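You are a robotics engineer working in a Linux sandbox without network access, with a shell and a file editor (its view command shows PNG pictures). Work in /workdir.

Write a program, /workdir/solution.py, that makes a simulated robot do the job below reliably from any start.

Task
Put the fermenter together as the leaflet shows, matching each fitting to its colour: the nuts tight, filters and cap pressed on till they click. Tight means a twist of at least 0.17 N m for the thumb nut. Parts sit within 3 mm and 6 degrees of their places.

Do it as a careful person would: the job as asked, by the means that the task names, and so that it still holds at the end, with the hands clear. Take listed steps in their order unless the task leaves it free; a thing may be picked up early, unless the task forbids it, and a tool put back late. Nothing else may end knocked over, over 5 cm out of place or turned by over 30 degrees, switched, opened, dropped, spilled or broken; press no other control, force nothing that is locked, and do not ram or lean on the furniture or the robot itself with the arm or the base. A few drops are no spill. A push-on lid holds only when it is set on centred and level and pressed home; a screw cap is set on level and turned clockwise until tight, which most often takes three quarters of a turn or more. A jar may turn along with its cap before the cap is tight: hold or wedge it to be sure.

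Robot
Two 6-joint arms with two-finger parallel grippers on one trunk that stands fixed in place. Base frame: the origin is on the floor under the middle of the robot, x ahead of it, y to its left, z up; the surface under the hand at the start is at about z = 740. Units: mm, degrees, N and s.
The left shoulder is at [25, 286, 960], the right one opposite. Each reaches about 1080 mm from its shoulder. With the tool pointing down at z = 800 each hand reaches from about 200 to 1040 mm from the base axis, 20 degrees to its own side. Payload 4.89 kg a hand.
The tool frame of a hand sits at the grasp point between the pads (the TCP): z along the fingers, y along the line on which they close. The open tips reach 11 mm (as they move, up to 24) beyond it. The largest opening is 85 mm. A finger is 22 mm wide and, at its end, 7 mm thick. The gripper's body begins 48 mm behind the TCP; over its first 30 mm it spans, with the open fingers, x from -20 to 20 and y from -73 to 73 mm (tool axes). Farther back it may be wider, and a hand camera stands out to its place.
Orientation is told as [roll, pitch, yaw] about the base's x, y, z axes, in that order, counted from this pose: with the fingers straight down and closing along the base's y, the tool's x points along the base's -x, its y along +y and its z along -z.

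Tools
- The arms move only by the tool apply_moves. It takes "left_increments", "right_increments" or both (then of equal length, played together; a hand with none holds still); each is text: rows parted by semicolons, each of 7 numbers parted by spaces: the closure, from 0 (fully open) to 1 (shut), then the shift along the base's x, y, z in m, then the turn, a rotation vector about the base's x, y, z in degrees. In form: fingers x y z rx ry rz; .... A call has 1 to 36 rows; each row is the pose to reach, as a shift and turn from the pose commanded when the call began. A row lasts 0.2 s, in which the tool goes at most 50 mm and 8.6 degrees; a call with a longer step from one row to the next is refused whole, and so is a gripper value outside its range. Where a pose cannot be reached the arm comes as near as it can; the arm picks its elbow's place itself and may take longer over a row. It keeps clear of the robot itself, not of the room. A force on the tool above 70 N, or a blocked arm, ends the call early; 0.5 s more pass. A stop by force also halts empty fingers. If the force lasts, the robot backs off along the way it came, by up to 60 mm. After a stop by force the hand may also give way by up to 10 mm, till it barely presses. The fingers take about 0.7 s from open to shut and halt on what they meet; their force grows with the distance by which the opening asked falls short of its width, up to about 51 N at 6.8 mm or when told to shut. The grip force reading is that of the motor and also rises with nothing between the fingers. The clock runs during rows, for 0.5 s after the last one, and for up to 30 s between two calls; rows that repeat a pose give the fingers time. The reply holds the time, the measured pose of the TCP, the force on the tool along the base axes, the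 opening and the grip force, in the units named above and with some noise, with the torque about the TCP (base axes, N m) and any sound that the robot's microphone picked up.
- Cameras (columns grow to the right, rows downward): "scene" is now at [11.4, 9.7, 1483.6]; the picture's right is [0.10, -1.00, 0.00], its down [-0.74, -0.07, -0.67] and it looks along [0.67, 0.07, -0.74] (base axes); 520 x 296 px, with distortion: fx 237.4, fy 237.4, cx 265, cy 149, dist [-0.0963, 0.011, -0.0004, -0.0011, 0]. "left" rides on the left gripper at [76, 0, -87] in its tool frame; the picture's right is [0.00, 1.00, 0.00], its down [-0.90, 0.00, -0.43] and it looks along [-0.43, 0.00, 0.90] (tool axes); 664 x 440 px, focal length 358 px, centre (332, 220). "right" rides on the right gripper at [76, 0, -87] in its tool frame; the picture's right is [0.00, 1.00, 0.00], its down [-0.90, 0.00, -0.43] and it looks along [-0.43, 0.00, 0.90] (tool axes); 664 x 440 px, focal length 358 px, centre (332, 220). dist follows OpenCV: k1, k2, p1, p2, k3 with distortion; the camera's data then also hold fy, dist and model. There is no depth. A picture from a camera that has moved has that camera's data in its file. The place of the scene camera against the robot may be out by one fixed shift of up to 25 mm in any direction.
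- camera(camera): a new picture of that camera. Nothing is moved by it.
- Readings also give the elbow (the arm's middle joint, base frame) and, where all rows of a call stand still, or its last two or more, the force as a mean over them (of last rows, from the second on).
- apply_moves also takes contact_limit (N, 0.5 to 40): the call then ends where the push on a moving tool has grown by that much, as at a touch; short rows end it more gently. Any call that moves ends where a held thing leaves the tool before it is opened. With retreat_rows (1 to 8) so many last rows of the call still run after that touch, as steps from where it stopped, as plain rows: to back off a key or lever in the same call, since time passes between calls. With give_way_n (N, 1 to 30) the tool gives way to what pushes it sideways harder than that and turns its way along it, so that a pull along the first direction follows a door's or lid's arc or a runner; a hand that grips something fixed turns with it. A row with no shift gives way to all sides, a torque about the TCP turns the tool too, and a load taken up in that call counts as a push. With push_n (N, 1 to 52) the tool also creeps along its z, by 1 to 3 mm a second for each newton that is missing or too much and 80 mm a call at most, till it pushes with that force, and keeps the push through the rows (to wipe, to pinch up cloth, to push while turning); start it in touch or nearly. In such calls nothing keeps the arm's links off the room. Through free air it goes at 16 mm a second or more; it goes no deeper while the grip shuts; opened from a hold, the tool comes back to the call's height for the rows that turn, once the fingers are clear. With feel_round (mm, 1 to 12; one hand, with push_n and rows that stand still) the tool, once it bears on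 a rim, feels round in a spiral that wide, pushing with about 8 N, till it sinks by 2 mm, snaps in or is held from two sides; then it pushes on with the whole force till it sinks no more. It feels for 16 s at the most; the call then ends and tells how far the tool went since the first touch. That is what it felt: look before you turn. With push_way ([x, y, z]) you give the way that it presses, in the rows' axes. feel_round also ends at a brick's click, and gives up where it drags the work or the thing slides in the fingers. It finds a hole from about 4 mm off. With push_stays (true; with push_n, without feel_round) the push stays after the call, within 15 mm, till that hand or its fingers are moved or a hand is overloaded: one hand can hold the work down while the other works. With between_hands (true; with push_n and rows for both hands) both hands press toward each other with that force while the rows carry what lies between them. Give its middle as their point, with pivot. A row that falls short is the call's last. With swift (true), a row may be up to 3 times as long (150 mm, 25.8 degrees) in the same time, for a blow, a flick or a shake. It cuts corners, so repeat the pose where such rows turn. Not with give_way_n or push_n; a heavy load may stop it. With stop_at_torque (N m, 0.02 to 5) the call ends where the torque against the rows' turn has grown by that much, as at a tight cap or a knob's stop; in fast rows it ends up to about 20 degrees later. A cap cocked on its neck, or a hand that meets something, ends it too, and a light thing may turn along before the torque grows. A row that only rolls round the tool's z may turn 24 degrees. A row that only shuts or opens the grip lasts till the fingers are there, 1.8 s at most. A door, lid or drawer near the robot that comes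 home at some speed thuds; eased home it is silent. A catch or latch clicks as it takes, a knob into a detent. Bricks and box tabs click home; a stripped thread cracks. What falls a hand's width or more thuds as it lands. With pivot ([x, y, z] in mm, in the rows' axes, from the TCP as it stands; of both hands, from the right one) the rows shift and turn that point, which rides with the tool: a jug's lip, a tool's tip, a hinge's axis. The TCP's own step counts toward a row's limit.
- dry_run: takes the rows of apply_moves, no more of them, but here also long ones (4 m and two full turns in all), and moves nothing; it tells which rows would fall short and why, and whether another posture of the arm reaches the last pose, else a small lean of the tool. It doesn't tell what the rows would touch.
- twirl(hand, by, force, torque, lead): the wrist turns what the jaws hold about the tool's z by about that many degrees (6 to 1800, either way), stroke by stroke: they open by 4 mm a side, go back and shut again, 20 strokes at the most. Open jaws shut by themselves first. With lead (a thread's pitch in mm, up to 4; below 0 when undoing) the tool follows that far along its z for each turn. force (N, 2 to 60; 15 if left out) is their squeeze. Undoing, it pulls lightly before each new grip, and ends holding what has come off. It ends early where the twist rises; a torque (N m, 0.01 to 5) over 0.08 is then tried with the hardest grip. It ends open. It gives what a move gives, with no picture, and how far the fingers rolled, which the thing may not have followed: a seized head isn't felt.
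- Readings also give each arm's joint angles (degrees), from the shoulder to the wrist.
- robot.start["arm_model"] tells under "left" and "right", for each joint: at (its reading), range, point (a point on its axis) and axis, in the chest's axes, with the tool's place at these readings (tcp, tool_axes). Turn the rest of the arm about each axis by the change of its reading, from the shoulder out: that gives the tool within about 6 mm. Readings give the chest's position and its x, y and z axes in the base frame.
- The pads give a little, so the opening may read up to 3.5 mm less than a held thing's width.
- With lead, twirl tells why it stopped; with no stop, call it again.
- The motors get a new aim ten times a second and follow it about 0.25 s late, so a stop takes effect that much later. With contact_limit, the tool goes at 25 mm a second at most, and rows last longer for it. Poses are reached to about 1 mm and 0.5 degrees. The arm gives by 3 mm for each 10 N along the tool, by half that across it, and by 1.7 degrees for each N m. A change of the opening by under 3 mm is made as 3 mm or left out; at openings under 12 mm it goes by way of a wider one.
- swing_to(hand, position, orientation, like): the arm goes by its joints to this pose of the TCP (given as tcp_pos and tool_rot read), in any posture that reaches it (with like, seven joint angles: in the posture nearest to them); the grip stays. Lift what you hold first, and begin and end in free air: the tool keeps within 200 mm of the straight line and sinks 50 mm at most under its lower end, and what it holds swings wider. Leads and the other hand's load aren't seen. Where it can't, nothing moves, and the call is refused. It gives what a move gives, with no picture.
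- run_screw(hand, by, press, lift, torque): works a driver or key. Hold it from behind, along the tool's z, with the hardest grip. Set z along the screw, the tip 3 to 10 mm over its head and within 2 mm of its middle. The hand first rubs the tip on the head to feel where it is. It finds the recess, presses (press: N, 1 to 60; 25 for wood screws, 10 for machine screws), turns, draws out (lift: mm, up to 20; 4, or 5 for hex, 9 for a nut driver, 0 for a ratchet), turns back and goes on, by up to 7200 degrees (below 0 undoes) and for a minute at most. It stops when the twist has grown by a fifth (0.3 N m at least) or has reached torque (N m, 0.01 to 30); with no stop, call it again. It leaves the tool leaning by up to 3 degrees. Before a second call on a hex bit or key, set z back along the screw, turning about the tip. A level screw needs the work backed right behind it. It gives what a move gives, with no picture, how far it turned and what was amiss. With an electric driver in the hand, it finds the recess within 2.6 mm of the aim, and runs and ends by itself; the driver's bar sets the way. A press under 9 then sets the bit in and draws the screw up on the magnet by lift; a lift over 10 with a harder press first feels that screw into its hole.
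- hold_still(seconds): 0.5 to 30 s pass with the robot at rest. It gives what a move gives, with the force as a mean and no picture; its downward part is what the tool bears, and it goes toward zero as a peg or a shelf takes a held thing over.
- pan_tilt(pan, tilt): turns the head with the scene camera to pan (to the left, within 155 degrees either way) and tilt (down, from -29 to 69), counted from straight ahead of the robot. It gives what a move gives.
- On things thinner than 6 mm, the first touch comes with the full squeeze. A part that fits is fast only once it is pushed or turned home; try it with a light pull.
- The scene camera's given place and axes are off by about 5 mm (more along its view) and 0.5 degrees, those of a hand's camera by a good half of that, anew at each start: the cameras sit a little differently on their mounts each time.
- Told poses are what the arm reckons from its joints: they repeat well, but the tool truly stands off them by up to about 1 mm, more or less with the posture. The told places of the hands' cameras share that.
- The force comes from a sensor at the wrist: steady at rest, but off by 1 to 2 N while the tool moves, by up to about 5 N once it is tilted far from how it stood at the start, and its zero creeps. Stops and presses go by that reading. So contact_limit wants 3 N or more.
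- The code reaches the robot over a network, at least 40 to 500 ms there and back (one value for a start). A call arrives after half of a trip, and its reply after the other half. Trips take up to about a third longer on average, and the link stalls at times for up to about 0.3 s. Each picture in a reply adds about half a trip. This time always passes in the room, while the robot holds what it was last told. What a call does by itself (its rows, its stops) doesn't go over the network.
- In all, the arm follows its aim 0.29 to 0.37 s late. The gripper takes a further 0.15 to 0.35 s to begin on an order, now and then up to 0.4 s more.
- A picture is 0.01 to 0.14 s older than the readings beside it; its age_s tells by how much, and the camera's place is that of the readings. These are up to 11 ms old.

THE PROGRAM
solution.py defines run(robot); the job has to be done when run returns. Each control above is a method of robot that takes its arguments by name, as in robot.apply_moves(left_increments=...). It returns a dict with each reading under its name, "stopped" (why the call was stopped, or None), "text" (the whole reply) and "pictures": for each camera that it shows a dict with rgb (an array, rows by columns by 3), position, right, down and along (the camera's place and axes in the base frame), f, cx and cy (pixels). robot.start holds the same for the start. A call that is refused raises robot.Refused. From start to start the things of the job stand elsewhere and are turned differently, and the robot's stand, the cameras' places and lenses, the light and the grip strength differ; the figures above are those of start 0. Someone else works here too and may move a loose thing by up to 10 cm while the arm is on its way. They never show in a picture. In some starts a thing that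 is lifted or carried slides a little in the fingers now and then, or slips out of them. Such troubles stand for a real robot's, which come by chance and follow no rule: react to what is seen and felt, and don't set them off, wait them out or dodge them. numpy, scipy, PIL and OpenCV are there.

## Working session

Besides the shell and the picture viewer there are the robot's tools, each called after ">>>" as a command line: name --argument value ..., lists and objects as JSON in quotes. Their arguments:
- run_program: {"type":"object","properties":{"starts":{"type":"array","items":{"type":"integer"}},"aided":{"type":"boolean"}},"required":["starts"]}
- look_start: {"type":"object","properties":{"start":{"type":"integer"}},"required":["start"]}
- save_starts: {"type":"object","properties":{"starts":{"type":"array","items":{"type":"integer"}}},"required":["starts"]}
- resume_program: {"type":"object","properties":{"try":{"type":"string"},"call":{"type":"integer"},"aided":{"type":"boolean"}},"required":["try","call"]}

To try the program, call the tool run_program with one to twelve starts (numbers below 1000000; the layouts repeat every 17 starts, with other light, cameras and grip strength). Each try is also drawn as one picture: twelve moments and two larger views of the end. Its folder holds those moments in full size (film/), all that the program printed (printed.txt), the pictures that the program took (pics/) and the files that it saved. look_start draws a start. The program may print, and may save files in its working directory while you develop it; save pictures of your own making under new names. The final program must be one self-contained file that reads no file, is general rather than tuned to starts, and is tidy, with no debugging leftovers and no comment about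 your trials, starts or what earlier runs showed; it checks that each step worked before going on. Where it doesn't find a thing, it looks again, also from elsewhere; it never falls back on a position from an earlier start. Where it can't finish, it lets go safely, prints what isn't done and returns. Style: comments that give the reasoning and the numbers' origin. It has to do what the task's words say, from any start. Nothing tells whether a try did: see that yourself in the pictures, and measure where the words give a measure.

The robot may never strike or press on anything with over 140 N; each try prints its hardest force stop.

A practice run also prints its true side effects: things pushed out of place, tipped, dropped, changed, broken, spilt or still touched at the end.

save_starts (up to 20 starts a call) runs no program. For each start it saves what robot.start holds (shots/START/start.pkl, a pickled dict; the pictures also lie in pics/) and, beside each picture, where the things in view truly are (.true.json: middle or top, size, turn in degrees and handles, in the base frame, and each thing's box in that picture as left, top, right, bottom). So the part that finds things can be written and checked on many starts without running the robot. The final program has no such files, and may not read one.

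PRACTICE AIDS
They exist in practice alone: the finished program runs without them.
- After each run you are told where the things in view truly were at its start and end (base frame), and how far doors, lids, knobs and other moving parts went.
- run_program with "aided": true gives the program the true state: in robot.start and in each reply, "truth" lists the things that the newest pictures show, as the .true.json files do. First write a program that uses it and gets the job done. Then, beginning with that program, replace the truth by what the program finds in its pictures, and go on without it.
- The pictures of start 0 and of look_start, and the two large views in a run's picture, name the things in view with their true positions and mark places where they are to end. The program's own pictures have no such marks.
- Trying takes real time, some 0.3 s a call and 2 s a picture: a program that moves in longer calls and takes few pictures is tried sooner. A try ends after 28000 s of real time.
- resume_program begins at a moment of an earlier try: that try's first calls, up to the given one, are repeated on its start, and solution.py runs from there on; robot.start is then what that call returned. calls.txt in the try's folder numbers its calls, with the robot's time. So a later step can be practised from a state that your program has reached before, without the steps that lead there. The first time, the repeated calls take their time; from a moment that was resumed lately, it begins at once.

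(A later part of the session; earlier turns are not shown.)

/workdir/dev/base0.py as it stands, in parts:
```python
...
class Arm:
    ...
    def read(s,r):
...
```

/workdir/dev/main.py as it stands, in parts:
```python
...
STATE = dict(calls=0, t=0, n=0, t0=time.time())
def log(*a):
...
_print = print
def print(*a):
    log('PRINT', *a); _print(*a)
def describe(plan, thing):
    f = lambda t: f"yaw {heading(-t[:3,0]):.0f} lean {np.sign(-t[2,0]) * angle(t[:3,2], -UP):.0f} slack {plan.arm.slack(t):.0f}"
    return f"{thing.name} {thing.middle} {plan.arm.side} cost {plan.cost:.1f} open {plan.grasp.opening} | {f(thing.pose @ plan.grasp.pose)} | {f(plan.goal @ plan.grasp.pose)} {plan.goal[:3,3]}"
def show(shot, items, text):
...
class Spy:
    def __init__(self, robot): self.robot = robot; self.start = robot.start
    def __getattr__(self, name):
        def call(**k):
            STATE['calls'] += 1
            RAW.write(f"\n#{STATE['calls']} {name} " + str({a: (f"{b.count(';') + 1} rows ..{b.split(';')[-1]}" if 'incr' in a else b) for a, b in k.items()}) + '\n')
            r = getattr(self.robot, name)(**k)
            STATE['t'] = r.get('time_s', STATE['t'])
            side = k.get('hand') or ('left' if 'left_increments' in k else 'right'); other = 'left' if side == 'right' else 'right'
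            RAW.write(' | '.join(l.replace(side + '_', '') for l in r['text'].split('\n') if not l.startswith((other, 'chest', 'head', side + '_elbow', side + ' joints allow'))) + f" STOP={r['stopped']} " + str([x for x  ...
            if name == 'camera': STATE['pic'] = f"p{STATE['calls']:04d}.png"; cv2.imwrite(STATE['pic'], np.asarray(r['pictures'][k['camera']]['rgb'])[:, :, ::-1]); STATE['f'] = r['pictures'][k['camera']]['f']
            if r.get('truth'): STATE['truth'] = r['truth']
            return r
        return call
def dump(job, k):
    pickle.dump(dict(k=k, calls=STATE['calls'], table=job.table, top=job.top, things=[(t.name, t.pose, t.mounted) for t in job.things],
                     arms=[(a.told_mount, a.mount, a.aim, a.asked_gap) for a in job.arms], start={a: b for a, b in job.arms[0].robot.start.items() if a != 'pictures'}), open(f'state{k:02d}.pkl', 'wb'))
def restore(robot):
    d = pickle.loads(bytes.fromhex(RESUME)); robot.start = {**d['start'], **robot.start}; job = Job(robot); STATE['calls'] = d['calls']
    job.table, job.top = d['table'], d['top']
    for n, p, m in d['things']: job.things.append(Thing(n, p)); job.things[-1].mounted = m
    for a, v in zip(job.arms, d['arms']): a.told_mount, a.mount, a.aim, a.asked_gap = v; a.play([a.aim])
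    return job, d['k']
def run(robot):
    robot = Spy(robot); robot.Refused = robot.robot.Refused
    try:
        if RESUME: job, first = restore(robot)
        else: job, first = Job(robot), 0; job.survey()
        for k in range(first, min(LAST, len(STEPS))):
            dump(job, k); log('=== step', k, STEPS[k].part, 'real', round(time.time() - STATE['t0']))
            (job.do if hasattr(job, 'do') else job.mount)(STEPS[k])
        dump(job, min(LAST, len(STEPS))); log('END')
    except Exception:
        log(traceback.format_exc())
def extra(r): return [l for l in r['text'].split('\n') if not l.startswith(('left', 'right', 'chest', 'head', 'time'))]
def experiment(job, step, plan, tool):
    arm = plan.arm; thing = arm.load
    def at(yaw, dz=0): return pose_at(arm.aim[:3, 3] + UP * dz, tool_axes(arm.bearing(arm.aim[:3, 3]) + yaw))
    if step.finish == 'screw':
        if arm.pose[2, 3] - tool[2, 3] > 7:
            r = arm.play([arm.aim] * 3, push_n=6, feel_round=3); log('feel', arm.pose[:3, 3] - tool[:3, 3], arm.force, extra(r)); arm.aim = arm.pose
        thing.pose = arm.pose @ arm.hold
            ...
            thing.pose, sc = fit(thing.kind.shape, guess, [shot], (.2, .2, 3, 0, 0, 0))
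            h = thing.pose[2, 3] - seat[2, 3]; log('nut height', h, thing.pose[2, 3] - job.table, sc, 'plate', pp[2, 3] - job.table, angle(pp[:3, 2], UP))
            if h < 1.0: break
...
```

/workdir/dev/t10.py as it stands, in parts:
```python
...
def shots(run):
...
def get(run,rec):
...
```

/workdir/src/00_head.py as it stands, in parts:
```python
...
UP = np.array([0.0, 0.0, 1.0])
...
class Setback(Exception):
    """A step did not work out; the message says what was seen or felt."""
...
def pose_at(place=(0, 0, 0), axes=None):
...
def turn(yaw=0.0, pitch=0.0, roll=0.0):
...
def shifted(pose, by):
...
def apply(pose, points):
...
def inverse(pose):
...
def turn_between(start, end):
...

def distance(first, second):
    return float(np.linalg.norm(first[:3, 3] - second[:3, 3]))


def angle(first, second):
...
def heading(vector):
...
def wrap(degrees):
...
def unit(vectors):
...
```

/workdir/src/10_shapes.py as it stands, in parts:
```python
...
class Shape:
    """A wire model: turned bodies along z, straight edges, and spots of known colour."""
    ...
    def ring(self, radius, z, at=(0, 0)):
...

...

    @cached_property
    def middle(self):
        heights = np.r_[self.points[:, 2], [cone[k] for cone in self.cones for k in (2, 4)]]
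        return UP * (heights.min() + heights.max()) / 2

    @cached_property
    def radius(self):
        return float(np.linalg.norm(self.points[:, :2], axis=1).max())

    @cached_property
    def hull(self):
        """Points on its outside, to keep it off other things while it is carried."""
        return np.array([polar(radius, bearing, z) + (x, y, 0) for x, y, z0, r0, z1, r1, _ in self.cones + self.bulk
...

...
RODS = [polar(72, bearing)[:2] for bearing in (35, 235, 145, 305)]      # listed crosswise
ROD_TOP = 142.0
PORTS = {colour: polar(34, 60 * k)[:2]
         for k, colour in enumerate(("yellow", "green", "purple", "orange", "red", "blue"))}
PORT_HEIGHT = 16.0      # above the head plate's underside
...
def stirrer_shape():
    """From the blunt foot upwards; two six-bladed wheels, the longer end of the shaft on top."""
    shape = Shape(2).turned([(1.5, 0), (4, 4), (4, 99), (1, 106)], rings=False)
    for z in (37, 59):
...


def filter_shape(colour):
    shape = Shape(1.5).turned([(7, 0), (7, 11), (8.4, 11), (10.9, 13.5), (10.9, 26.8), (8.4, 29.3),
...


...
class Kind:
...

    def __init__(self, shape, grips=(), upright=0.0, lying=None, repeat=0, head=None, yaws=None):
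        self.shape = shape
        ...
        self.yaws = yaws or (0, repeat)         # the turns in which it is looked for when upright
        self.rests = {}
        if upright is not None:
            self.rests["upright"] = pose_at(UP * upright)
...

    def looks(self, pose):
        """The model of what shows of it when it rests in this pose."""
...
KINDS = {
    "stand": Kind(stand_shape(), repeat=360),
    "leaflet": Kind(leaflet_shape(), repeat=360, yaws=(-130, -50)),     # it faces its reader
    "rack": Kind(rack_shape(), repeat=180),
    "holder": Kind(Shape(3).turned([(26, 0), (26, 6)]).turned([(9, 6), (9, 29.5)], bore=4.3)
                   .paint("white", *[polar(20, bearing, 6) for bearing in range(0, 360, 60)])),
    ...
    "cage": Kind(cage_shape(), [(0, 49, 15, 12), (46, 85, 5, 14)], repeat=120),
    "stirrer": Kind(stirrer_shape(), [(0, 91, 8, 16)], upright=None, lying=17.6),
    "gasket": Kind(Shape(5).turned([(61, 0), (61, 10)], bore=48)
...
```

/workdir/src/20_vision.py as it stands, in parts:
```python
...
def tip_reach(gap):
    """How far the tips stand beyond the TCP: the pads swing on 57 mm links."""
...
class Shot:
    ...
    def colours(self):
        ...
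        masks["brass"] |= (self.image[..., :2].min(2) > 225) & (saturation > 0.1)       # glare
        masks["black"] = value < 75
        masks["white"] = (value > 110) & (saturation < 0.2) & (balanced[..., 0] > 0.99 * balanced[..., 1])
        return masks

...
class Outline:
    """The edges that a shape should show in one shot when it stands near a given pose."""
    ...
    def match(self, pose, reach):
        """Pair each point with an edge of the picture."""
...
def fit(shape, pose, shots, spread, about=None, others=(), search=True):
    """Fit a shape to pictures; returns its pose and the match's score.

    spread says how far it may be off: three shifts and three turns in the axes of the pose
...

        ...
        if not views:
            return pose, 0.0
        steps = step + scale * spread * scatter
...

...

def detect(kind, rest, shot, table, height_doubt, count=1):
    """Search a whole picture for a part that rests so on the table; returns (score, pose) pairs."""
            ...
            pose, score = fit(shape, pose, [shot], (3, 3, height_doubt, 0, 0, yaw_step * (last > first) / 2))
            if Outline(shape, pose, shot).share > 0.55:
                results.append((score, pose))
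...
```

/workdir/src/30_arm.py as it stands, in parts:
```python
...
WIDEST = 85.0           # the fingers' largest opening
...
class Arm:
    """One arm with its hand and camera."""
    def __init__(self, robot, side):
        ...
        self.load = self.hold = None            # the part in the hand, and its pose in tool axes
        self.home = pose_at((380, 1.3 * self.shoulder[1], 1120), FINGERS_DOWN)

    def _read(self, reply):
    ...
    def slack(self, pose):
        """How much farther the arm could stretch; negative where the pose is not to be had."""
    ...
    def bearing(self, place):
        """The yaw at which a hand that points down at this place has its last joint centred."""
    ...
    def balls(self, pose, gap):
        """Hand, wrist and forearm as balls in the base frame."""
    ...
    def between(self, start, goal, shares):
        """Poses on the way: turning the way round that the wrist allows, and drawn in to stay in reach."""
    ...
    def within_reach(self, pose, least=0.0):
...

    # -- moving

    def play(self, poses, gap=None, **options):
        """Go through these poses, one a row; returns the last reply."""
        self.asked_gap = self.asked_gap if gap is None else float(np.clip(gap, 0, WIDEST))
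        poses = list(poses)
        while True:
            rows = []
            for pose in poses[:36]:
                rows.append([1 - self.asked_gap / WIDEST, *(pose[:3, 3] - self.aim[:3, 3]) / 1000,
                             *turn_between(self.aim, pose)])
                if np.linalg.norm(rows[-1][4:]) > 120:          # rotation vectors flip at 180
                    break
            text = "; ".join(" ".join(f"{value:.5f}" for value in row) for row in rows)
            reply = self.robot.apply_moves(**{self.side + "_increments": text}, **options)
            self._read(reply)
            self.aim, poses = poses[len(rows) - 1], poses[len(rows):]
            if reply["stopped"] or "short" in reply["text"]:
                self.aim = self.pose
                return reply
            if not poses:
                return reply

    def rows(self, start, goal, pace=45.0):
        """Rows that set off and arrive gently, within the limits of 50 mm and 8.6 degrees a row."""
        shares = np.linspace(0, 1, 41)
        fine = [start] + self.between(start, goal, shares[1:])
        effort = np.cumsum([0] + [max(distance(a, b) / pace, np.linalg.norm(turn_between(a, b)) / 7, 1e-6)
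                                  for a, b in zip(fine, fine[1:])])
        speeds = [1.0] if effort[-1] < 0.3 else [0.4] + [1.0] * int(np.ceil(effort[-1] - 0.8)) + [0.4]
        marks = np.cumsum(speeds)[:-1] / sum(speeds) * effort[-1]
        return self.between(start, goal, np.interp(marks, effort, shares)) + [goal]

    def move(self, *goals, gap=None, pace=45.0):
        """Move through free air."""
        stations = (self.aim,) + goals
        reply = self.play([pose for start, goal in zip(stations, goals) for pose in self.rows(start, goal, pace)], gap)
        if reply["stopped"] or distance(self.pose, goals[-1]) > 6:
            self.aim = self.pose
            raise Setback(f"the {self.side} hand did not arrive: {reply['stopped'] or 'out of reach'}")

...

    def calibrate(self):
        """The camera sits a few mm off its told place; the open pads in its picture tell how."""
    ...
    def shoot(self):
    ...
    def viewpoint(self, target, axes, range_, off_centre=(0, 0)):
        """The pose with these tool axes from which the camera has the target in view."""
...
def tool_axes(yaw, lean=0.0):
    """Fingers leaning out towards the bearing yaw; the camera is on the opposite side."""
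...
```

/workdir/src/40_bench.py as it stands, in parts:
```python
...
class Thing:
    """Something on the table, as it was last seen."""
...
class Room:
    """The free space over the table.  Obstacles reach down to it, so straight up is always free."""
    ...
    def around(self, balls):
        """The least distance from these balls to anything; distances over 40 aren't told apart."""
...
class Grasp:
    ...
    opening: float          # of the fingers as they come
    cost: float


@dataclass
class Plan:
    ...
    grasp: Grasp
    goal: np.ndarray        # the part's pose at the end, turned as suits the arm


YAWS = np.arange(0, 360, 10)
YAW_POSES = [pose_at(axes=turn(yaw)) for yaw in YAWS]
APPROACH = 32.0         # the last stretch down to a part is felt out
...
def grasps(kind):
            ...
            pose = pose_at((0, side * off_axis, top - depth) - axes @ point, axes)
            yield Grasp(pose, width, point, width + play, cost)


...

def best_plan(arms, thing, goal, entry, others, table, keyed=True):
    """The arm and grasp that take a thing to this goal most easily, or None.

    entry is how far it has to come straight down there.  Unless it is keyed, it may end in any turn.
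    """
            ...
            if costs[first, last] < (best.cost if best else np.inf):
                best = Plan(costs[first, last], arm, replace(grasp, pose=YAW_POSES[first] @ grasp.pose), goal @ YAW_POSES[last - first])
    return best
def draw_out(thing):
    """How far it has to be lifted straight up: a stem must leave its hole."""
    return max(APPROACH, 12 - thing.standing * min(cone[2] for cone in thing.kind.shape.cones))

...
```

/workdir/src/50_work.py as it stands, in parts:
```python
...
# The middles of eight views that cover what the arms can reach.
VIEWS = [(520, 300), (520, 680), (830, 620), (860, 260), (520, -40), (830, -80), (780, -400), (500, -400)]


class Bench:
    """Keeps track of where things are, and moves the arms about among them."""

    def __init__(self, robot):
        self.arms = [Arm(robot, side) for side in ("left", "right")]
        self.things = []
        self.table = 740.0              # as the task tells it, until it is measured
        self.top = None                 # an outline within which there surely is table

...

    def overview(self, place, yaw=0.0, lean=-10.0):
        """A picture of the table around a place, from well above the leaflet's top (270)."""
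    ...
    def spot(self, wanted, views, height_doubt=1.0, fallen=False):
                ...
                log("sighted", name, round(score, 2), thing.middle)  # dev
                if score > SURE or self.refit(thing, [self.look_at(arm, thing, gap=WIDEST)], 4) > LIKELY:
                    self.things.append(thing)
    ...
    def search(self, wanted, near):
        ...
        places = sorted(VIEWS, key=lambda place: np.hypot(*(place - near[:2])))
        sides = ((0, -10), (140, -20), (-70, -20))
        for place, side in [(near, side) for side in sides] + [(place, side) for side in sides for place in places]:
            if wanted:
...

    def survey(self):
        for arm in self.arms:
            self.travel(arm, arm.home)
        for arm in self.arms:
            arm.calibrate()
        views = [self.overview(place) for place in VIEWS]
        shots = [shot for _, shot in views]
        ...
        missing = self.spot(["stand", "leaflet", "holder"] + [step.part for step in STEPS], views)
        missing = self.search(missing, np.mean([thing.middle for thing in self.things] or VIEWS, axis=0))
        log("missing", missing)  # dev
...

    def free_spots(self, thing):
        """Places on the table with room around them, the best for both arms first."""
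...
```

```bash
cd /workdir && cp -r src src_run010 && python3 - <<'E'
def sub(p,a,b,n=1):
    s=open(p).read(); assert s.count(a)>=1,(p,a); open(p,'w').write(s.replace(a,b) if n==0 else s.replace(a,b,n))
sub('src/00_head.py','''def distance(first, second):''','''def blend(start, end, share):
    axes = Rotation.from_rotvec(share * turn_between(start, end), degrees=True).as_matrix()
    return pose_at(start[:3, 3] + share * (end - start)[:3, 3], axes @ start[:3, :3])


def distance(first, second):''')
p='src/10_shapes.py'
sub(p,"[(1.5, 0), (4, 4), (4, 99), (1, 106)], rings=False)","[(2, 0), (4, 4), (4, 99), (1.7, 106)], rings=False).ring(1.7, 106)")
sub(p,'''def filter_shape(colour):''','''def stirrer_ends():
    """Only its ends tell which way round it lies: the pointed one is 10 mm the longer."""
    shape = Shape(0.7).turned([(2, 0), (4, 4)], rings=False).ring(2, 0)
    return shape.turned([(4, 95), (4, 99), (1.7, 106)], rings=False).ring(1.7, 106), 48


def filter_shape(colour):''')
sub(p,"repeat=0, head=None, yaws=None):","repeat=0, head=None, yaws=None, ends=None):")
sub(p,'''        self.rests = {}
''','''        # What tells its two ends apart, and the height about which the rest of it is symmetric.
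        self.ends, self.waist = ends or (shape, shape.middle[2])
        self.rests = {}
''')
sub(p,"upright=None, lying=17.6)","upright=None, lying=17.6, ends=stirrer_ends())")
p='src/20_vision.py'
sub(p,'''        masks["black"] = value < 75
''','')
sub(p,"return pose, 0.0","return pose, np.nan",0)
sub(p,"returns its pose and the match's score.\n","returns its pose and the match's score (nan if it is out of sight).\n")
sub(p,'''def detect(kind''','''def fit_warily(shape, pose, shots, usual, mishap, about=None, others=()):
    """Fit within the usual spread, unless the wider one of a mishap gives a clearly better match."""
    near, far = (fit(shape, pose, shots, spread, about, others) for spread in (usual, mishap))
    log("    warily", round(near[1], 2), round(far[1], 2))  # dev
    return far if far[1] > near[1] + 0.08 else near


def detect(kind''')
sub(p,"if Outline(shape, pose, shot).share > 0.55:","if score > 0 and Outline(shape, pose, shot).share > 0.55:")
p='src/30_arm.py'
s=open(p).read()
a=s.index('    # -- moving');b=s.index('    def rows(self');c=s.index('    def move(self');d=s.index('    def calibrate')
s=s[:a]+'''    # -- moving

    def play(self, path, **options):
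        """Go along a path, a row for each entry: a pose, or a new opening.  Tells why it stopped, if it did."""
        path = list(path)
        while path:
            poses, rows, vector = [self.aim], [], np.zeros(3)
            # Beyond 120 degrees, rotation vectors keep even steps only about one fixed axis.
            while path and len(rows) < 36 and (np.linalg.norm(vector) < 120 or np.hypot(*vector[:2]) < 3):
                pose = path.pop(0)
                if np.isscalar(pose):
                    self.asked_gap, pose = pose, poses[-1]
                before, vector = vector, turn_between(self.aim, pose)
                if np.linalg.norm(vector - before) > 180:
                    vector -= 360 * unit(vector)
                poses.append(pose)
                rows.append([1 - self.asked_gap / WIDEST, *(pose - self.aim)[:3, 3] / 1000, *vector])
            stop = self._send(poses, "; ".join(" ".join(f"{value:.5f}" for value in row) for row in rows), options)
            if stop:
                return stop
        return None

    def _send(self, poses, rows, options):
        try:
            reply = self.robot.apply_moves(**{self.side + "_increments": rows}, **options)
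        except self.robot.Refused as refusal:
            raise Setback(f"a move was refused ({refusal})") from refusal
        self._read(reply)
        self.clicked |= any(sound in str(reply.get("heard")) for sound in ("snap", "click"))
        stop = reply["stopped"] or ("out of reach" if "short by" in reply["text"] else None)
        if stop and "row's line" in stop:
            line = [blend(start, end, k / 20) for start, end in zip(poses, poses[1:]) for k in range(21)]
            self.aim = min(line, key=lambda pose: np.hypot(distance(pose, self.pose),
                                                           np.linalg.norm(turn_between(pose, self.pose))))
        else:
            self.aim = self.pose if stop or "push_n" in options else poses[-1]
        if self.load:
            self.load.pose = self.pose @ self.hold
            if self.gap < 1.5:
                name, self.load = self.load.name, None
                raise Setback(f"the {name} slipped out of the fingers")
        return stop

'''+s[b:c]+'''    def move(self, *stations, pace=45.0):
        """Move through free air and come to rest; an opening among the poses is taken on there."""
        path, goal = [], self.aim
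        for station in stations:
            if not np.isscalar(station):
                path, goal = path + self.rows(goal, station, pace), station
            elif station != self.asked_gap:
                path.append(station)
        stop = self.play(path + [goal] * 2)
        if stop or distance(self.pose, goal) > 6:
            raise Setback(f"the {self.side} hand did not arrive ({stop or 'it stands off its aim'})")
        # After a stop the commanded pose is only known roughly; each arrival tells it a little better.
        self.aim = blend(self.aim, self.pose, 0.3)

    def feel(self, goal, limit, pace=5.0):
        """Go straight towards a pose until the push has grown by limit; tells whether it met something."""
        count = 1 + int(distance(self.aim, goal) / pace + np.linalg.norm(turn_between(self.aim, goal)) / 7)
        path = [blend(self.aim, goal, (k + 1) / count) for k in range(count)]
        return self.play(path, contact_limit=limit) is not None

    def grip(self, gap):
        self.play([gap, self.aim])

    def withdraw(self, by):
        self.move(shifted(self.aim, UP * by), pace=15)

    # -- looking

    def _picture(self):
        return self.robot.camera(camera=self.side)["pictures"][self.side]

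'''+s[d:]
s=s.replace('''        self.home = pose_at(''','''        self.clicked = False                    # whether a click was heard while this arm worked
        self.home = pose_at(''')
open(p,'w').write(s)

p='src/40_bench.py'
sub(p,'''            yield Grasp(pose, width, point, width + play, cost)
''','''            # Tilted back, the hand hides what a long part does below the pads from its own camera.
            yield Grasp(pose, width, point, width + play, cost + 2 * (tilt < 0 and top - kind.shape.foot > 70))


def presses(kind):
    """The shut fingertips just over a part's top; tilted, they bear with their round corner."""
    for tilt in TILTS:
        axes, corner = tool_axes(0, tilt), np.array([5.7 * np.sign(tilt), 0, tip_reach(0) - 5.3])
        yield Grasp(pose_at(UP * (kind.shape.top + 5.3 + 1.5) - axes @ corner, axes), 0, corner, 0, 0)
''')
sub(p,"12 - thing.standing * min(cone[2] for cone in thing.kind.shape.cones))","12 - thing.standing * thing.kind.shape.foot)")
sub(p,'''def best_plan(''','''def stances(arms, choices, thing, others, table):
    """Each arm with each of these grasps on a mounted part, and their costs in each of the yaws."""
    rooms = Room([thing], table), Room(others, -np.inf)
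    for arm, grasp in itertools.product(arms, choices):
        costs = grasp.cost + stance_costs(arm, grasp, pose_at(thing.pose[:3, 3]), rooms, APPROACH)
        if np.isfinite(costs).any():
            yield arm, grasp, costs


def best_plan(''')
sub(p,'''                best = Plan(costs[first, last], arm, replace(grasp, pose=YAW_POSES[first] @ grasp.pose), goal @ YAW_POSES[last - first])''',
'''                best = Plan(costs[first, last], thing, arm, replace(grasp, pose=YAW_POSES[first] @ grasp.pose),
                            goal @ YAW_POSES[last - first], entry)''')
sub(p,'''    cost: float
    arm: Arm''','''    cost: float
    thing: Thing
    arm: Arm''')
sub(p,'''turned as suits the arm
''','''turned as suits the arm
    entry: float            # how far it has to come straight down there
''')
sub(p,'''    entry is how far it has to come straight down there.  Unless it is keyed, it may end in any turn.''','''    Unless it is keyed, it may end in any turn.''')
p='src/10_shapes.py'
sub(p,'''    @cached_property
    def middle(self):
        heights = np.r_[self.points[:, 2], [cone[k] for cone in self.cones for k in (2, 4)]]
        return UP * (heights.min() + heights.max()) / 2
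''','''    @cached_property
    def foot(self):
        return min([*self.points[:, 2], *(cone[2] for cone in self.cones)])

    @cached_property
    def top(self):
        return max([*self.points[:, 2], *(cone[4] for cone in self.cones)])

    @cached_property
    def middle(self):
        return UP * (self.foot + self.top) / 2
''')
E
cat > src/45_steps.py <<'E'


# -------------------------------------------------------------------------- the leaflet's steps

@dataclass(eq=False)
class Step:
    part: str
    base: str               # the part by which its seat is found
    seat: tuple             # where its origin comes to rest, in the base's axes
    entry: float            # how far above the seat it first can touch
    finish: str = "rest"    # or "screw", or "click"
    yaw: float = 0.0


PLATE_TOP = 6.0
THREAD = 5.3            # a loose nut rests on the start of the thread, this far over the plate


def into_port(part, colour):
    return Step(part, "head plate", (*PORTS[colour], PORT_HEIGHT), -KINDS[part].shape.foot)


NUTS = [Step("nut", "head plate", (*rod, PLATE_TOP + THREAD), 10, "screw") for rod in RODS]
STEPS = [
    Step("vessel", "stand", (0, 0, 18), ROD_TOP - 18),
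    Step("cage", "vessel", (0, 0, 5.5), 95, yaw=30),
    Step("stirrer", "cage", (0, 0, 22), 27),
    Step("gasket", "vessel", (0, 0, 93), 7),
    Step("head plate", "stand", (0, 0, 122.3), 30),
    *NUTS,
    into_port("temperature probe", "yellow"),
    into_port("oxygen probe", "blue"),
    into_port("acidity probe", "red"),
    into_port("sampling pipe", "orange"),
    into_port("exhaust cooler", "purple"),
    into_port("air pipe", "green"),
    Step("cap", "sampling pipe", (0, 0, 30), 10, "click"),
    Step("exhaust filter", "exhaust cooler", (0, 0, 52), 10, "click"),
    Step("air filter", "air pipe", (0, 0, 30), 10, "click"),
    Step("motor", "head plate", (0, 0, 11.7), 95),
]
E
python3 - <<'E'
p='/workdir/src/50_work.py'
s=open(p).read()
a=s.index('    def __init__(self, robot):');b=s.index('    def overview(self')
s=s[:a]+'''    def __init__(self, robot):
        self.arms = [Arm(robot, side) for side in ("left", "right")]
        self.things = []                # those whose place is known, but for what a hand holds
        self.table = 740.0              # as the task tells it, until it is measured
        self.outline = None             # within it there surely is table

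    def named(self, name):
        return [thing for thing in self.things if thing.name == name]

    def others(self, thing):
        return [other for other in self.things if other is not thing]

    def covers(self, thing):
        """What may stand between a thing and the camera."""
        return [(other.kind.shape, other.pose) for other in self.others(thing) + [arm.load for arm in self.arms]
                if other and np.hypot(*(other.middle - thing.middle)[:2]) < 200]

    def arm_for(self, place):
        return self.arms[int(place[1] < 100)]

    def travel(self, arm, goal, gap=None):
        """Go up, across and down, over everything on the way; the other arm makes room first."""
        for other in self.arms:
            if other is not arm and goal is not arm.home and distance(other.aim, other.home) > 5:
                self.travel(other, other.home)
        start, gap = arm.aim, arm.asked_gap if gap is None else gap
        span = np.hypot(*(goal - start)[:2, 3]) + 2 * np.linalg.norm(turn_between(start, goal))
        # A loose part, 100 high at most, may have been moved into a long way unseen.
        room = Room(self.things, self.table + 90 * (span > 200))

        def clearance(pose, opening=gap):
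            load = apply(pose @ arm.hold, arm.load.kind.shape.hull) if arm.load else np.zeros((0, 3))
            return room.around(np.vstack([arm.balls(pose, opening), np.c_[load, np.zeros(len(load))]]))

        margin = 25 if span > 60 else min(25, clearance(start, arm.gap) - 1, clearance(goal) - 1)
        for height in np.arange(min(start[2, 3], goal[2, 3]), 1250, 15):
            up, over = (arm.within_reach(shifted(end, UP * max(0, height - end[2, 3]))) for end in (start, goal))
            if all(clearance(pose) >= margin for pose in arm.between(up, over, np.linspace(0, 1, 3 + int(span / 20)))):
                break
        arm.move(up, gap, over, goal)

    def look_at(self, arm, thing, axes=None, gap=None):
        """Take a picture of a thing from as near as shows all of it and leaves the hand room."""
        if axes is None:
            axes = tool_axes(arm.bearing(thing.middle), -5)
        if gap is None:                 # so the fingers hide least
            gap = WIDEST if thing.kind.shape.radius < 30 else 0
        room = Room(self.things, self.table)
        pose = arm.viewpoint(thing.middle, axes, 185 + 1.2 * thing.kind.shape.radius)
        while room.around(arm.balls(arm.within_reach(pose), gap)) < 25:
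            pose = shifted(pose, 10 * UP - 10 * axes @ arm.mount[:3, 2])
        self.travel(arm, arm.within_reach(pose), gap)
        return arm.shoot()

    def refit(self, thing, shots, spread):
        """Measure a thing anew, if it shows within about spread of its place; returns the score."""
        shape, covers = thing.kind.looks(thing.pose), self.covers(thing)
        if thing.standing:
            about = pose_at(thing.middle)
            doubts = (spread, spread, 0.8, 0, 0, spread * (thing.kind.repeat > 0))
        else:
            about = pose_at(thing.middle, turn(heading(thing.pose[:3, 2])))
            doubts = (spread, spread, 0.8, 0, 1.5, 2 * spread)
        pose, score = fit(shape, thing.pose, shots, doubts, about, covers)
        log("  refit", thing.name, round(score, 2), pose[:3, 3] - thing.pose[:3, 3], turn_between(thing.pose, pose))  # dev
        show(shots[-1], [(shape, pose, covers)], f"{thing.name} {score:4.2f}")  # dev
        if score > FAINT:
            thing.pose = pose if thing.standing else right_way_round(thing.kind, pose, shots)
        return score

    @property
    def anchor(self):
        """The part that tells best where the fermenter stands."""
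        return next(thing for thing in self.named("head plate") + self.named("stand") if thing.mounted)

    def follow(self, shot, spread=1.5):
        """The stand is loose: measure it anew, and let all that is mounted go along."""
        anchor, before = self.anchor, self.anchor.pose
        score = self.refit(anchor, [shot], spread)
        for thing in self.others(anchor):
            if thing.mounted:
                thing.pose = anchor.pose @ inverse(before) @ thing.pose
        return score

    def find_fermenter(self):
        anchor = self.anchor
        if self.follow(self.look_at(self.arm_for(anchor.middle), anchor), 4) > FAINT:
            return
        for side in SIDES:
            _, shot = self.overview(anchor.middle, *side)
            for score, pose in detect(anchor.kind, np.eye(4), shot, anchor.pose[2, 3], 1.0):
                if score > FAINT:
                    change = pose @ inverse(anchor.pose)
                    for thing in self.things:
                        thing.pose = change @ thing.pose if thing.mounted else thing.pose
                    return
        raise Setback("the fermenter is not to be seen")

'''+s[b:]
s=s.replace('''(780, -400), (500, -400)]
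''','''(780, -400), (500, -400)]
SIDES = [(0, -10), (140, -20), (-70, -20)]  # yaw and lean of the hand for a look from another side


def right_way_round(kind, pose, shots):
    """A lying part looks much the same end for end, so both ways are tried."""
    flipped = pose @ pose_at(UP * 2 * kind.waist, turn(roll=180))
    scores = [fit(kind.ends, way, shots, (1, 1, 0, 0, 0, 0))[1] for way in (pose, flipped)]
    log("    ends", np.round(scores, 2) * 100)  # dev
    return flipped if scores[1] > scores[0] + 0.05 else pose
''')
s=s.replace('''        sides = ((0, -10), (140, -20), (-70, -20))
        for place, side in [(near, side) for side in sides] + [(place, side) for side in sides for place in places]:''','''        for place, side in [(near, side) for side in SIDES] + [(place, side) for side in SIDES for place in places]:''')
s=s.replace('''                if score > SURE or self.refit(thing, [self.look_at(arm, thing, gap=WIDEST)], 4) > LIKELY:''','''                if score > SURE and thing.standing or self.refit(thing, [self.look_at(arm, thing)], 4) > LIKELY:''')
a=s.index('        missing = self.search(missing');b=s.index('    def free_spots')
s=s[:a]+'''        missing = self.search(missing, np.mean(VIEWS, axis=0))
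        log("missing", missing)  # dev
        if "stand" in missing:
            raise Setback("the stand is nowhere to be seen")
        for thing in self.things:
            if thing.standing:
                self.refit(thing, shots, 1.5)
        self.named("stand")[0].mounted = True
        fittings = [thing for thing in self.things if thing.kind.head is not thing.kind.shape and thing.standing]
        if len(fittings) > 1:
            self.things.append(rack_under(fittings))
        self.outline = cv2.convexHull(np.float32([thing.pose[:2, 3] for thing in self.things]))

'''+s[b:].replace('self.top','self.outline')
s=s.replace('''    def survey(self):
        for arm in self.arms:
            self.travel(arm, arm.home)
''','''    def survey(self):
        """Find the table's height and everything on it."""
        self.things = []
        for arm in self.arms:
            self.travel(arm, arm.home, WIDEST)
''')
open(p,'w').write(s)
E
cat > src/55_wrench.py <<'E'


# ------------------------------------------------------------------------------- turning nuts

PITCH = 1.0             # of the M6 rods
TIGHT = 0.25            # N m: the 0.17 asked for, and four times the reading's noise


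def longest_swing(costs):
    """The ends of the longest unbroken run of yaws in which a stance can be had."""
    runs = [np.argmax(np.isinf(np.r_[np.roll(costs, -k), np.inf])) for k in range(len(YAWS))]
    return YAWS[np.argmax(runs)] + np.array([0, (max(runs) - 1) * YAWS[1]])


class Wrench:
    """A hand that turns a nut on its rod, stroke by stroke.

    Unlike the robot's own twirl it can lean, to reach a far rod, and keeps the camera off things.
    """

    def __init__(self, bench, nut):
        def merit(stance):              # a unit of cost is worth 30 degrees of stroke
            return np.ptp(longest_swing(stance[2])) - 30 * stance[2].min()

        best = max(stances(bench.arms, grasps(nut.kind), nut, bench.others(nut), bench.table), key=merit, default=None)
        if best is None or np.ptp(longest_swing(best[2])) < 30:
            raise Setback("no hand has room to turn the nut")
        self.nut, self.arm, self.grasp = nut, best[0], best[1]
        self.end, self.start = longest_swing(best[2])           # clockwise, the yaw falls
        self.stroke = self.start - self.end
        log("  wrench", self.arm.side, self.stroke, angle(self.grasp.pose[:3, 2], -UP), self.grasp.opening, self.arm.slack(self._pose(self.start)))  # dev
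        bench.travel(self.arm, shifted(self._pose(self.start), UP * APPROACH), self.grasp.opening)
        bench.follow(self.arm.shoot())
        if self.arm.feel(self._pose(self.start), 6):
            raise Setback("the fingers met something on their way down to the nut")

    def _pose(self, yaw):
        return pose_at(self.nut.pose[:3, 3], turn(yaw)) @ self.grasp.pose

    @property
    def _yaw(self):
        middle = (self.start + self.end) / 2
        return middle + wrap(heading((self.arm.aim @ inverse(self.grasp.pose))[:3, 0]) - middle)

    def _arc(self, to, pitch=0.0):
        """Rows to this yaw: 24 degrees are allowed for a mere roll, 8.6 for a leaning hand."""
        pace = 22 if angle(self.grasp.pose[:3, 2], -UP) < 1 else 8
        yaws = np.linspace(self._yaw, to, 2 + int(abs(to - self._yaw) / pace))
        return [shifted(self._pose(yaw), UP * pitch * (yaw - yaws[0]) / 360) for yaw in yaws]

    def _turn(self, to, **options):
        before = self._yaw
        stop = self.arm.play(self._arc(to, PITCH)[1:], **options)
        self.nut.pose = shifted(self.nut.pose, UP * PITCH * (self._yaw - before) / 360)
        return stop

    def _twist(self):
        """The torque against a clockwise turn, about the rod."""
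        lever = (self.arm.pose - self.nut.pose)[:3, 3] / 1000
        return (self.arm.torque + np.cross(lever, self.arm.force))[2]

    def _take(self, yaw, gap):
        self.arm.play([self.grasp.opening, *self._arc(yaw), gap])
        if abs(self.arm.gap - self.grasp.width) > 3.5:
            raise Setback(f"the fingers closed to {self.arm.gap:.0f} mm on the nut")

    def release(self):
        self.arm.grip(self.grasp.opening)

    def spin(self, degrees):
        """Turn the nut that far clockwise, or until it binds."""
        while abs(degrees) > 1:
            first, stroke = self.start if degrees > 0 else self.end, np.clip(degrees, -self.stroke, self.stroke)
            self._take(first, self.grasp.width - 4)
            f0 = self.arm.force  # dev
            degrees = 0 if self._turn(first - stroke, stop_at_torque=0.2) else degrees - stroke
            log("    stroke", round(degrees), f0, self.arm.force, self._twist(), self.arm.gap)  # dev
        self.release()

    def tighten(self):
        """Turn until the nut is tight, by small steps once it bears; returns how far that was."""
        turned = 0
        while turned < 360 * THREAD / PITCH:
            self._take(self.start, 0)
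            twists = [self._twist()]
            while self._yaw > self.end + 1 and twists[-1] - twists[0] < TIGHT:
                # The twist grows by 0.01 N m a degree, and a fast turn stops up to 20 degrees late.
                if len(twists) > 2 and max(twists[-2:]) - twists[0] < 0.06:
                    self._turn(self.end, stop_at_torque=0.1)
                else:
                    self._turn(max(self.end, self._yaw - 7))
                twists.append(self._twist())
            turned += self.start - self._yaw
            log("    twists", round(turned), np.array(twists) * 100, self.arm.force)  # dev
            if twists[-1] - twists[0] >= TIGHT:
                self.release()          # the sensor's zero shifts as the hand turns: read it again
                log("    released", twists[-1] - self._twist())  # dev
                if twists[-1] - self._twist() > TIGHT - 0.03:
                    return turned
        self.release()
        raise Setback("a nut keeps turning without getting tight")
E
cat > src/60_job.py <<'E'


# ------------------------------------------------------------------------------------ the job

ATTEMPTS = 6
SEATED = 3.0, 6.0       # mm and degrees, from the task


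class Job(Bench):
    """Takes the parts one by one to their seats."""

    def __init__(self, robot):
        super().__init__(robot)
        self.seated = {}                # the part in each step's seat
        self.last_seen = np.mean(VIEWS, axis=0)     # where to begin looking for a part that is gone

    # -- carrying a part

    def sight(self, thing, shot, spread):
        """Make sure that a loose part still lies as it did: someone may have moved it."""
        before = thing.pose
        if self.refit(thing, [shot], spread) < FAINT or angle(before[:3, 2], thing.pose[:3, 2]) > 25:
            raise Setback(f"the {thing.name} no longer lay as it had been seen")

    def pick(self, plan):
        thing, arm, grasp = plan.thing, plan.arm, plan.grasp
        gap = grasp.opening if thing.kind.shape.radius > 30 else WIDEST
        self.sight(thing, self.look_at(arm, thing, (thing.pose @ grasp.pose)[:3, :3], gap), 4)
        self.travel(arm, shifted(thing.pose @ grasp.pose, UP * APPROACH), grasp.opening)
        self.sight(thing, arm.shoot(), 1.5)
        tool = thing.pose @ grasp.pose
        if arm.feel(tool, 6) and distance(arm.pose, tool) > 2.5:
            raise Setback(f"the fingers met something on their way down to the {thing.name}")
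        arm.grip(0)
        log("  gripped", arm.gap, grasp.width, arm.force, arm.pose[:3, 3] - tool[:3, 3])  # dev
        if not grasp.width - 3.5 < arm.gap < grasp.width + 2.5:     # the pads give by up to 3.5
            width = arm.gap
            arm.grip(grasp.opening)
            raise Setback(f"the fingers closed to {width:.0f} mm on the {thing.name}")
        arm.load, arm.hold = thing, inverse(grasp.pose)

    def measure_hold(self, plan, shot):
        """Fit the part between the fingers; there it may have slid, or swung about their line."""
        arm, thing = plan.arm, plan.thing
        about, expected = shot.tool @ pose_at(plan.grasp.point), shot.tool @ arm.hold
        pose, score = fit_warily(thing.kind.shape, expected, [shot], (1, 0.4, 1, 1, 1.5, 1), (5, 0.5, 5, 2, 8, 2), about)
        log("  hold", round(score, 2), (inverse(about) @ pose @ inverse(expected) @ about)[:3, 3], turn_between(expected, pose) @ about[:3, :3], arm.gap, arm.force)  # dev
        show(shot, [(thing.kind.shape, pose)], f"held {thing.name} {score:4.2f}")  # dev
        if score > FAINT:
            thing.pose, arm.hold = pose, inverse(shot.tool) @ pose

    def lower(self, plan):
        """Let the held part down until something bears it; tells whether that is its seat."""
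        arm, tool = plan.arm, plan.goal @ inverse(plan.arm.hold)
        if arm.feel(shifted(tool, UP * (plan.entry + 6)), 7):
            return False
        # A light touch first, then enough to slide down a chamfer, then a search for the hole.
        for limit, search in ((7, False), (12, False), (7, True), (7, True)):
            if search:
                stop = arm.play([arm.aim] * 3, push_n=6, feel_round=3, push_way=[0, 0, -1])
                log("  felt round", arm.pose[:3, 3] - tool[:3, 3], stop)  # dev
            # The arm gives about 0.5 mm for each newton, so the aim lies well under the seat.
            arm.feel(shifted(arm.aim, UP * (tool[2, 3] - arm.aim[2, 3] - 8 - limit / 2)), limit, pace=3)
            log("  lowered", limit, arm.pose[:3, 3] - tool[:3, 3], arm.force, arm.clicked)  # dev
            if arm.pose[2, 3] - tool[2, 3] < SEATED[0]:
                break
        return abs(arm.pose[2, 3] - tool[2, 3]) < SEATED[0]

    def set_down(self, plan, base=None):
        """Measure part and seat in one picture, so that the camera's errors cancel, and lower the part."""
        arm = plan.arm
        for _ in range(3):
            self.travel(arm, arm.within_reach(shifted(plan.goal @ inverse(arm.hold), UP * (plan.entry + 45))))
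            shot = arm.shoot()
            self.measure_hold(plan, shot)
            if base:
                before = base.pose
                if self.follow(shot) < ABSENT:
                    raise Setback("the fermenter no longer stood where it had been seen")
                if base is not self.anchor:
                    self.refit(base, [shot], 1.0)
                plan.goal = base.pose @ inverse(before) @ plan.goal
            if self.lower(plan):
                return
            arm.withdraw(max(5, (plan.goal - plan.thing.pose)[2, 3] + plan.entry + 6))
        raise Setback(f"the {plan.thing.name} did not go down into its place")

    def carry(self, plan, base=None):
        """Take a part to its goal or, failing that, back.  Afterwards it has to be found anew."""
        thing, arm = plan.thing, plan.arm
        try:
            self.pick(plan)
        finally:
            self.things.remove(thing)
            self.last_seen = thing.middle
        back = replace(plan, goal=thing.pose, entry=draw_out(thing) - 12)
        try:
            arm.withdraw(draw_out(thing))
            self.set_down(plan, base)
        except Setback as setback:
            if arm.load:
                print(f"The {thing.name} is put back: {setback}.")
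                self.set_down(back)
            raise
        finally:
            self.let_go(plan)

    def let_go(self, plan):
        """Open the hand, but never before something bears the part."""
        arm, self.last_seen = plan.arm, plan.thing.middle
        if arm.load:
            arm.feel(shifted(arm.aim, UP * (self.table - arm.aim[2, 3] - 10)), 4, pace=2)
        arm.load = None
        arm.grip(plan.grasp.opening)
        arm.move(arm.within_reach(shifted(arm.aim, UP * APPROACH)), pace=15)

    # -- bringing a part to its seat

    def seat(self, step):
        return self.named(step.base)[0].pose @ pose_at(step.seat, turn(step.yaw))

    def inspect(self, step, arm):
        """Look for the step's part in its seat, from up to three sides; tells whether it sits there."""
        thing, askew = Thing(step.part, self.seat(step)), None
        for yaw in (0, 70, -70):
            shot = self.look_at(arm, thing, tool_axes(arm.bearing(thing.middle) + yaw, -5))
            self.things.append(thing)   # if it is there, it hides some of the fermenter
            self.follow(shot)
            self.things.remove(thing)
            thing.pose = self.seat(step)
            shape, covers = thing.kind.head, self.covers(thing)
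            spin = float(thing.kind.repeat > 0)
            pose, score = fit_warily(shape, thing.pose, [shot], (1, 1, 0.8, 0, 0, spin), (3, 3, 4, 5, 5, 4 * spin), None, covers)
            offset = np.linalg.norm(apply(pose, shape.middle) - thing.middle)
            log("  inspect", thing.name, round(score, 2), apply(pose, shape.middle) - thing.middle, turn_between(thing.pose, pose))  # dev
            show(shot, [(shape, pose, covers)], f"seated {thing.name} {score:4.2f}")  # dev
            if score > FAINT and offset < SEATED[0] and angle(pose[:3, 2], UP) < SEATED[1]:
                thing.pose = pose_at(apply(pose, shape.middle) - shape.middle, turn(heading(pose[:3, 0])))
                thing.mounted, self.seated[step] = True, thing
                self.things.append(thing)
                return True
            if score > LIKELY:
                askew = Thing(step.part, pose)
        if askew:
            self.things.append(askew)   # it is taken again from there
        return False

    def relay(self, thing, goal, entry):
        """A plan that lays a part down where one grasp can take it on to its goal."""
        others = self.others(thing)
        for spot in self.free_spots(thing):
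            options = []
            for rest in thing.kind.rests.values():
                for yaw in range(0, 360, 45) if rest[2, 2] < 0.9 else (0,) * int(rest[2, 3] == 0):
                    halfway = Thing(thing.name, pose_at((*spot, self.table), turn(yaw)) @ rest)
                    second = best_plan(self.arms, halfway, goal, entry, others, self.table)
                    first = second and best_plan(self.arms, thing, halfway.pose, 10, others, self.table, keyed=False)
                    if first:
                        options.append(replace(first, cost=first.cost + second.cost))
            if options:
                return min(options, key=lambda plan: plan.cost)
        raise Setback(f"no grasp takes the {thing.name} to its place")

    def lacking(self, name):
        return [step.part for step in STEPS if step.part == name][len(self.named(name)):]

    def mount(self, step):
        base, seat = self.named(step.base)[0], self.seat(step)
        # A part that left the hand over its seat may have dropped right into it.
        if self.lacking(step.part) and np.hypot(*(self.last_seen[:2] - seat[:2, 3])) < 15:
            if self.inspect(step, self.arm_for(seat[:3, 3])):
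                return
        for _ in range(3):
            self.search(self.lacking(step.part), self.last_seen)
            loose = [thing for thing in self.named(step.part) if not thing.mounted]
            if not loose:
                raise Setback(f"the {step.part} is nowhere to be seen")
            plans = [best_plan(self.arms, thing, self.seat(step), step.entry, self.others(thing), self.table)
                     for thing in loose]
            plan = min(filter(None, plans), key=lambda plan: plan.cost, default=None)
            if plan:
                log("plan", describe(plan))  # dev
                self.carry(plan, base)
                if not self.inspect(step, plan.arm):
                    break
                return
            plan = self.relay(loose[0], self.seat(step), step.entry)
            log("relay", describe(plan))  # dev
            self.carry(plan)
        raise Setback(f"the {step.part} does not sit in its place")

    # -- making it fast

    def press(self, thing):
        """Press on its top until it clicks: between the pads it would slide at about 25 N."""
        if any(arm.clicked for arm in self.arms):
            return
        arm, grasp, costs = min(stances(self.arms, presses(thing.kind), thing, self.others(thing), self.table),
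                                key=lambda stance: stance[2].min(), default=(None,) * 3)
        if not arm:
            raise Setback(f"no hand has room to press on the {thing.name}")
        stance = YAW_POSES[np.argmin(costs)] @ grasp.pose
        self.travel(arm, shifted(stance, thing.pose[:3, 3] + UP * APPROACH), 0)
        self.follow(arm.shoot())
        tool = shifted(stance, thing.pose[:3, 3])
        if not arm.feel(shifted(tool, -UP * 12), 5, pace=3) or distance(arm.pose, tool) > 5:
            raise Setback(f"the fingers did not find the top of the {thing.name}")
        log("  touched", arm.side, angle(tool[:3, 2], -UP), arm.pose[:3, 3] - tool[:3, 3], arm.clicked)  # dev
        for push in (20, 30, 40, 52):   # push fits take up to 45 N
            if not arm.clicked:
                stop = arm.play([arm.aim] * 8, push_n=push, push_way=[0, 0, -1])
                log("  pressed", push, arm.pose[:3, 3] - tool[:3, 3], arm.force, arm.gap, arm.clicked, stop)  # dev
        arm.withdraw(APPROACH)
        if not arm.clicked:
            raise Setback(f"the {thing.name} did not click")

    def nut_height(self, step, shot):
        """How far over the plate a nut is; it can only have moved along its rod."""
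        self.follow(shot)
        nut, seat = self.seated[step], self.seat(step)
        pose, score = fit(nut.kind.shape, shifted(seat, UP * (nut.pose - seat)[2, 3]), [shot], (0.2, 0.2, 3, 0, 0, 0))
        log("  nut height", pose[2, 3] - seat[2, 3] + THREAD, pose[2, 3] - self.table, score)  # dev
        show(shot, [(nut.kind.shape, pose)], f"screwed nut {score:4.2f}")  # dev
        if not score > FAINT:
            self.things.remove(self.seated.pop(step))
            raise Setback("the nut no longer shows on its rod")
        nut.pose = pose
        return pose[2, 3] - seat[2, 3] + THREAD

    def run_down(self, step):
        """Screw a nut down to just over the plate: tightened alone, it would lever the plate up."""
        wrench = Wrench(self, self.seated[step])
        for _ in range(5):
            height = self.nut_height(step, wrench.arm.shoot())
            if height < 1.0:
                return wrench.arm.withdraw(APPROACH)
            wrench.spin(360 * (min(height, THREAD) - 0.4) / PITCH)
        wrench.spin(-360 * (max(0, THREAD - height) + 2) / PITCH)
        self.seated.pop(step).mounted = False
        raise Setback("the nut did not run down its thread, and is set on again")

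    def tighten_nuts(self):
        """Crosswise, and round again until none of them has come loose by the others."""
        for _ in range(4):
            turned = []
            for step in NUTS:
                wrench = Wrench(self, self.seated[step])
                turned.append(wrench.tighten())
                wrench.arm.withdraw(APPROACH)
            if max(turned) < 45:        # so much can go by the give of pads and wrist
                break

    # -- the whole

    def do(self, step):
        if step not in self.seated:
            self.mount(step)
        if step.finish == "click":
            self.press(self.seated[step])
        if step.finish == "screw":
            self.run_down(step)

    def persist(self, action, *arguments):
        """Try again after a setback, with a fresh look at the fermenter."""
        for attempt in range(ATTEMPTS):
            try:
                if attempt and self.outline is not None:
                    self.find_fermenter()
                return action(*arguments)
            except Setback as setback:
                if attempt == ATTEMPTS - 1:
                    raise
                print(f"Trying again: {setback}.")

    def complete(self, step):
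        for arm in self.arms:
            arm.clicked = False
        self.persist(self.do, step)
        if step is NUTS[-1]:
            self.persist(self.tighten_nuts)

    def clear_hands(self):
        for arm in self.arms:
            try:
                self.travel(arm, arm.home)
            except Setback as setback:
                print(f"The {arm.side} hand stays where it is: {setback}.")


def run(robot):
    job, to_do = Job(robot), list(STEPS)
    try:
        job.persist(job.survey)
        while to_do:
            job.complete(to_do[0])
            to_do.pop(0)
        print("The fermenter is put together.")
    except Setback as setback:
        print(f"Giving up: {setback}.  Not done: {', '.join(step.part for step in to_do)}.")
    job.clear_hands()
E
python3 - <<'E'
p='/workdir/dev/main.py';s=open(p).read()
s=s[:s.index('def dump(job')]+'''def dump(job, k):
    pickle.dump(dict(k=k, calls=STATE['calls'], table=job.table, outline=job.outline, things=[(t.name, t.pose, t.mounted) for t in job.things], seated={STEPS.index(a): job.things.index(b) for a, b in job.seated.items()},
                     arms=[(a.told_mount, a.mount, a.aim, a.asked_gap) for a in job.arms], start={a: b for a, b in job.arms[0].robot.start.items() if a != 'pictures'}), open(f'state{k:02d}.pkl', 'wb'))
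def restore(robot):
    d = pickle.loads(bytes.fromhex(RESUME)); robot.start = {**d['start'], **robot.start}; job = Job(robot); STATE['calls'] = d['calls']
    job.table, job.outline = d['table'], d['outline']
    for n, p, m in d['things']: job.things.append(Thing(n, p)); job.things[-1].mounted = m
    job.seated = {STEPS[a]: job.things[b] for a, b in d['seated'].items()}
    for a, v in zip(job.arms, d['arms']): a.told_mount, a.mount, a.aim, a.asked_gap = v; a.play([a.aim])
    return job, d['k']
def run(robot):
    robot = Spy(robot); robot.Refused = robot.robot.Refused
    try:
        if RESUME: job, first = restore(robot)
        else: job, first = Job(robot), 0; job.persist(job.survey)
        for k in range(first, min(LAST, len(STEPS))):
            dump(job, k); log('=== step', k, STEPS[k].part, 'real', round(time.time() - STATE['t0']))
            job.complete(STEPS[k])
        dump(job, min(LAST, len(STEPS)))
        if LAST > 18:
            plate = job.anchor; arm = job.arm_for(plate.middle); t = Thing('nut', shifted(plate.pose, UP * 20))
            for yaw in (-35, 35): job.look_at(arm, replace_radius(t), tool_axes(arm.bearing(t.middle) + yaw, 40), WIDEST)
        job.clear_hands(); print('END')
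    except Exception:
        log(traceback.format_exc()); _print('FAILED', traceback.format_exc()[-300:])
def replace_radius(t): t.kind = KINDS['gasket']; return t
'''
s=s.replace("def describe(plan, thing):\n","def describe(plan):\n    thing = plan.thing\n")
s=s.replace("            if r.get('truth')","            if r.get('heard') or r['stopped'] and 'as was asked' not in r['stopped']: log('    !!', r.get('heard'), r['stopped'])\n            if r.get('truth')")
open(p,'w').write(s)
E
dev/build.sh; python3 -m pyflakes solution.py 2>&1 | head
```

```text
python3.13: No module named pyflakes
```

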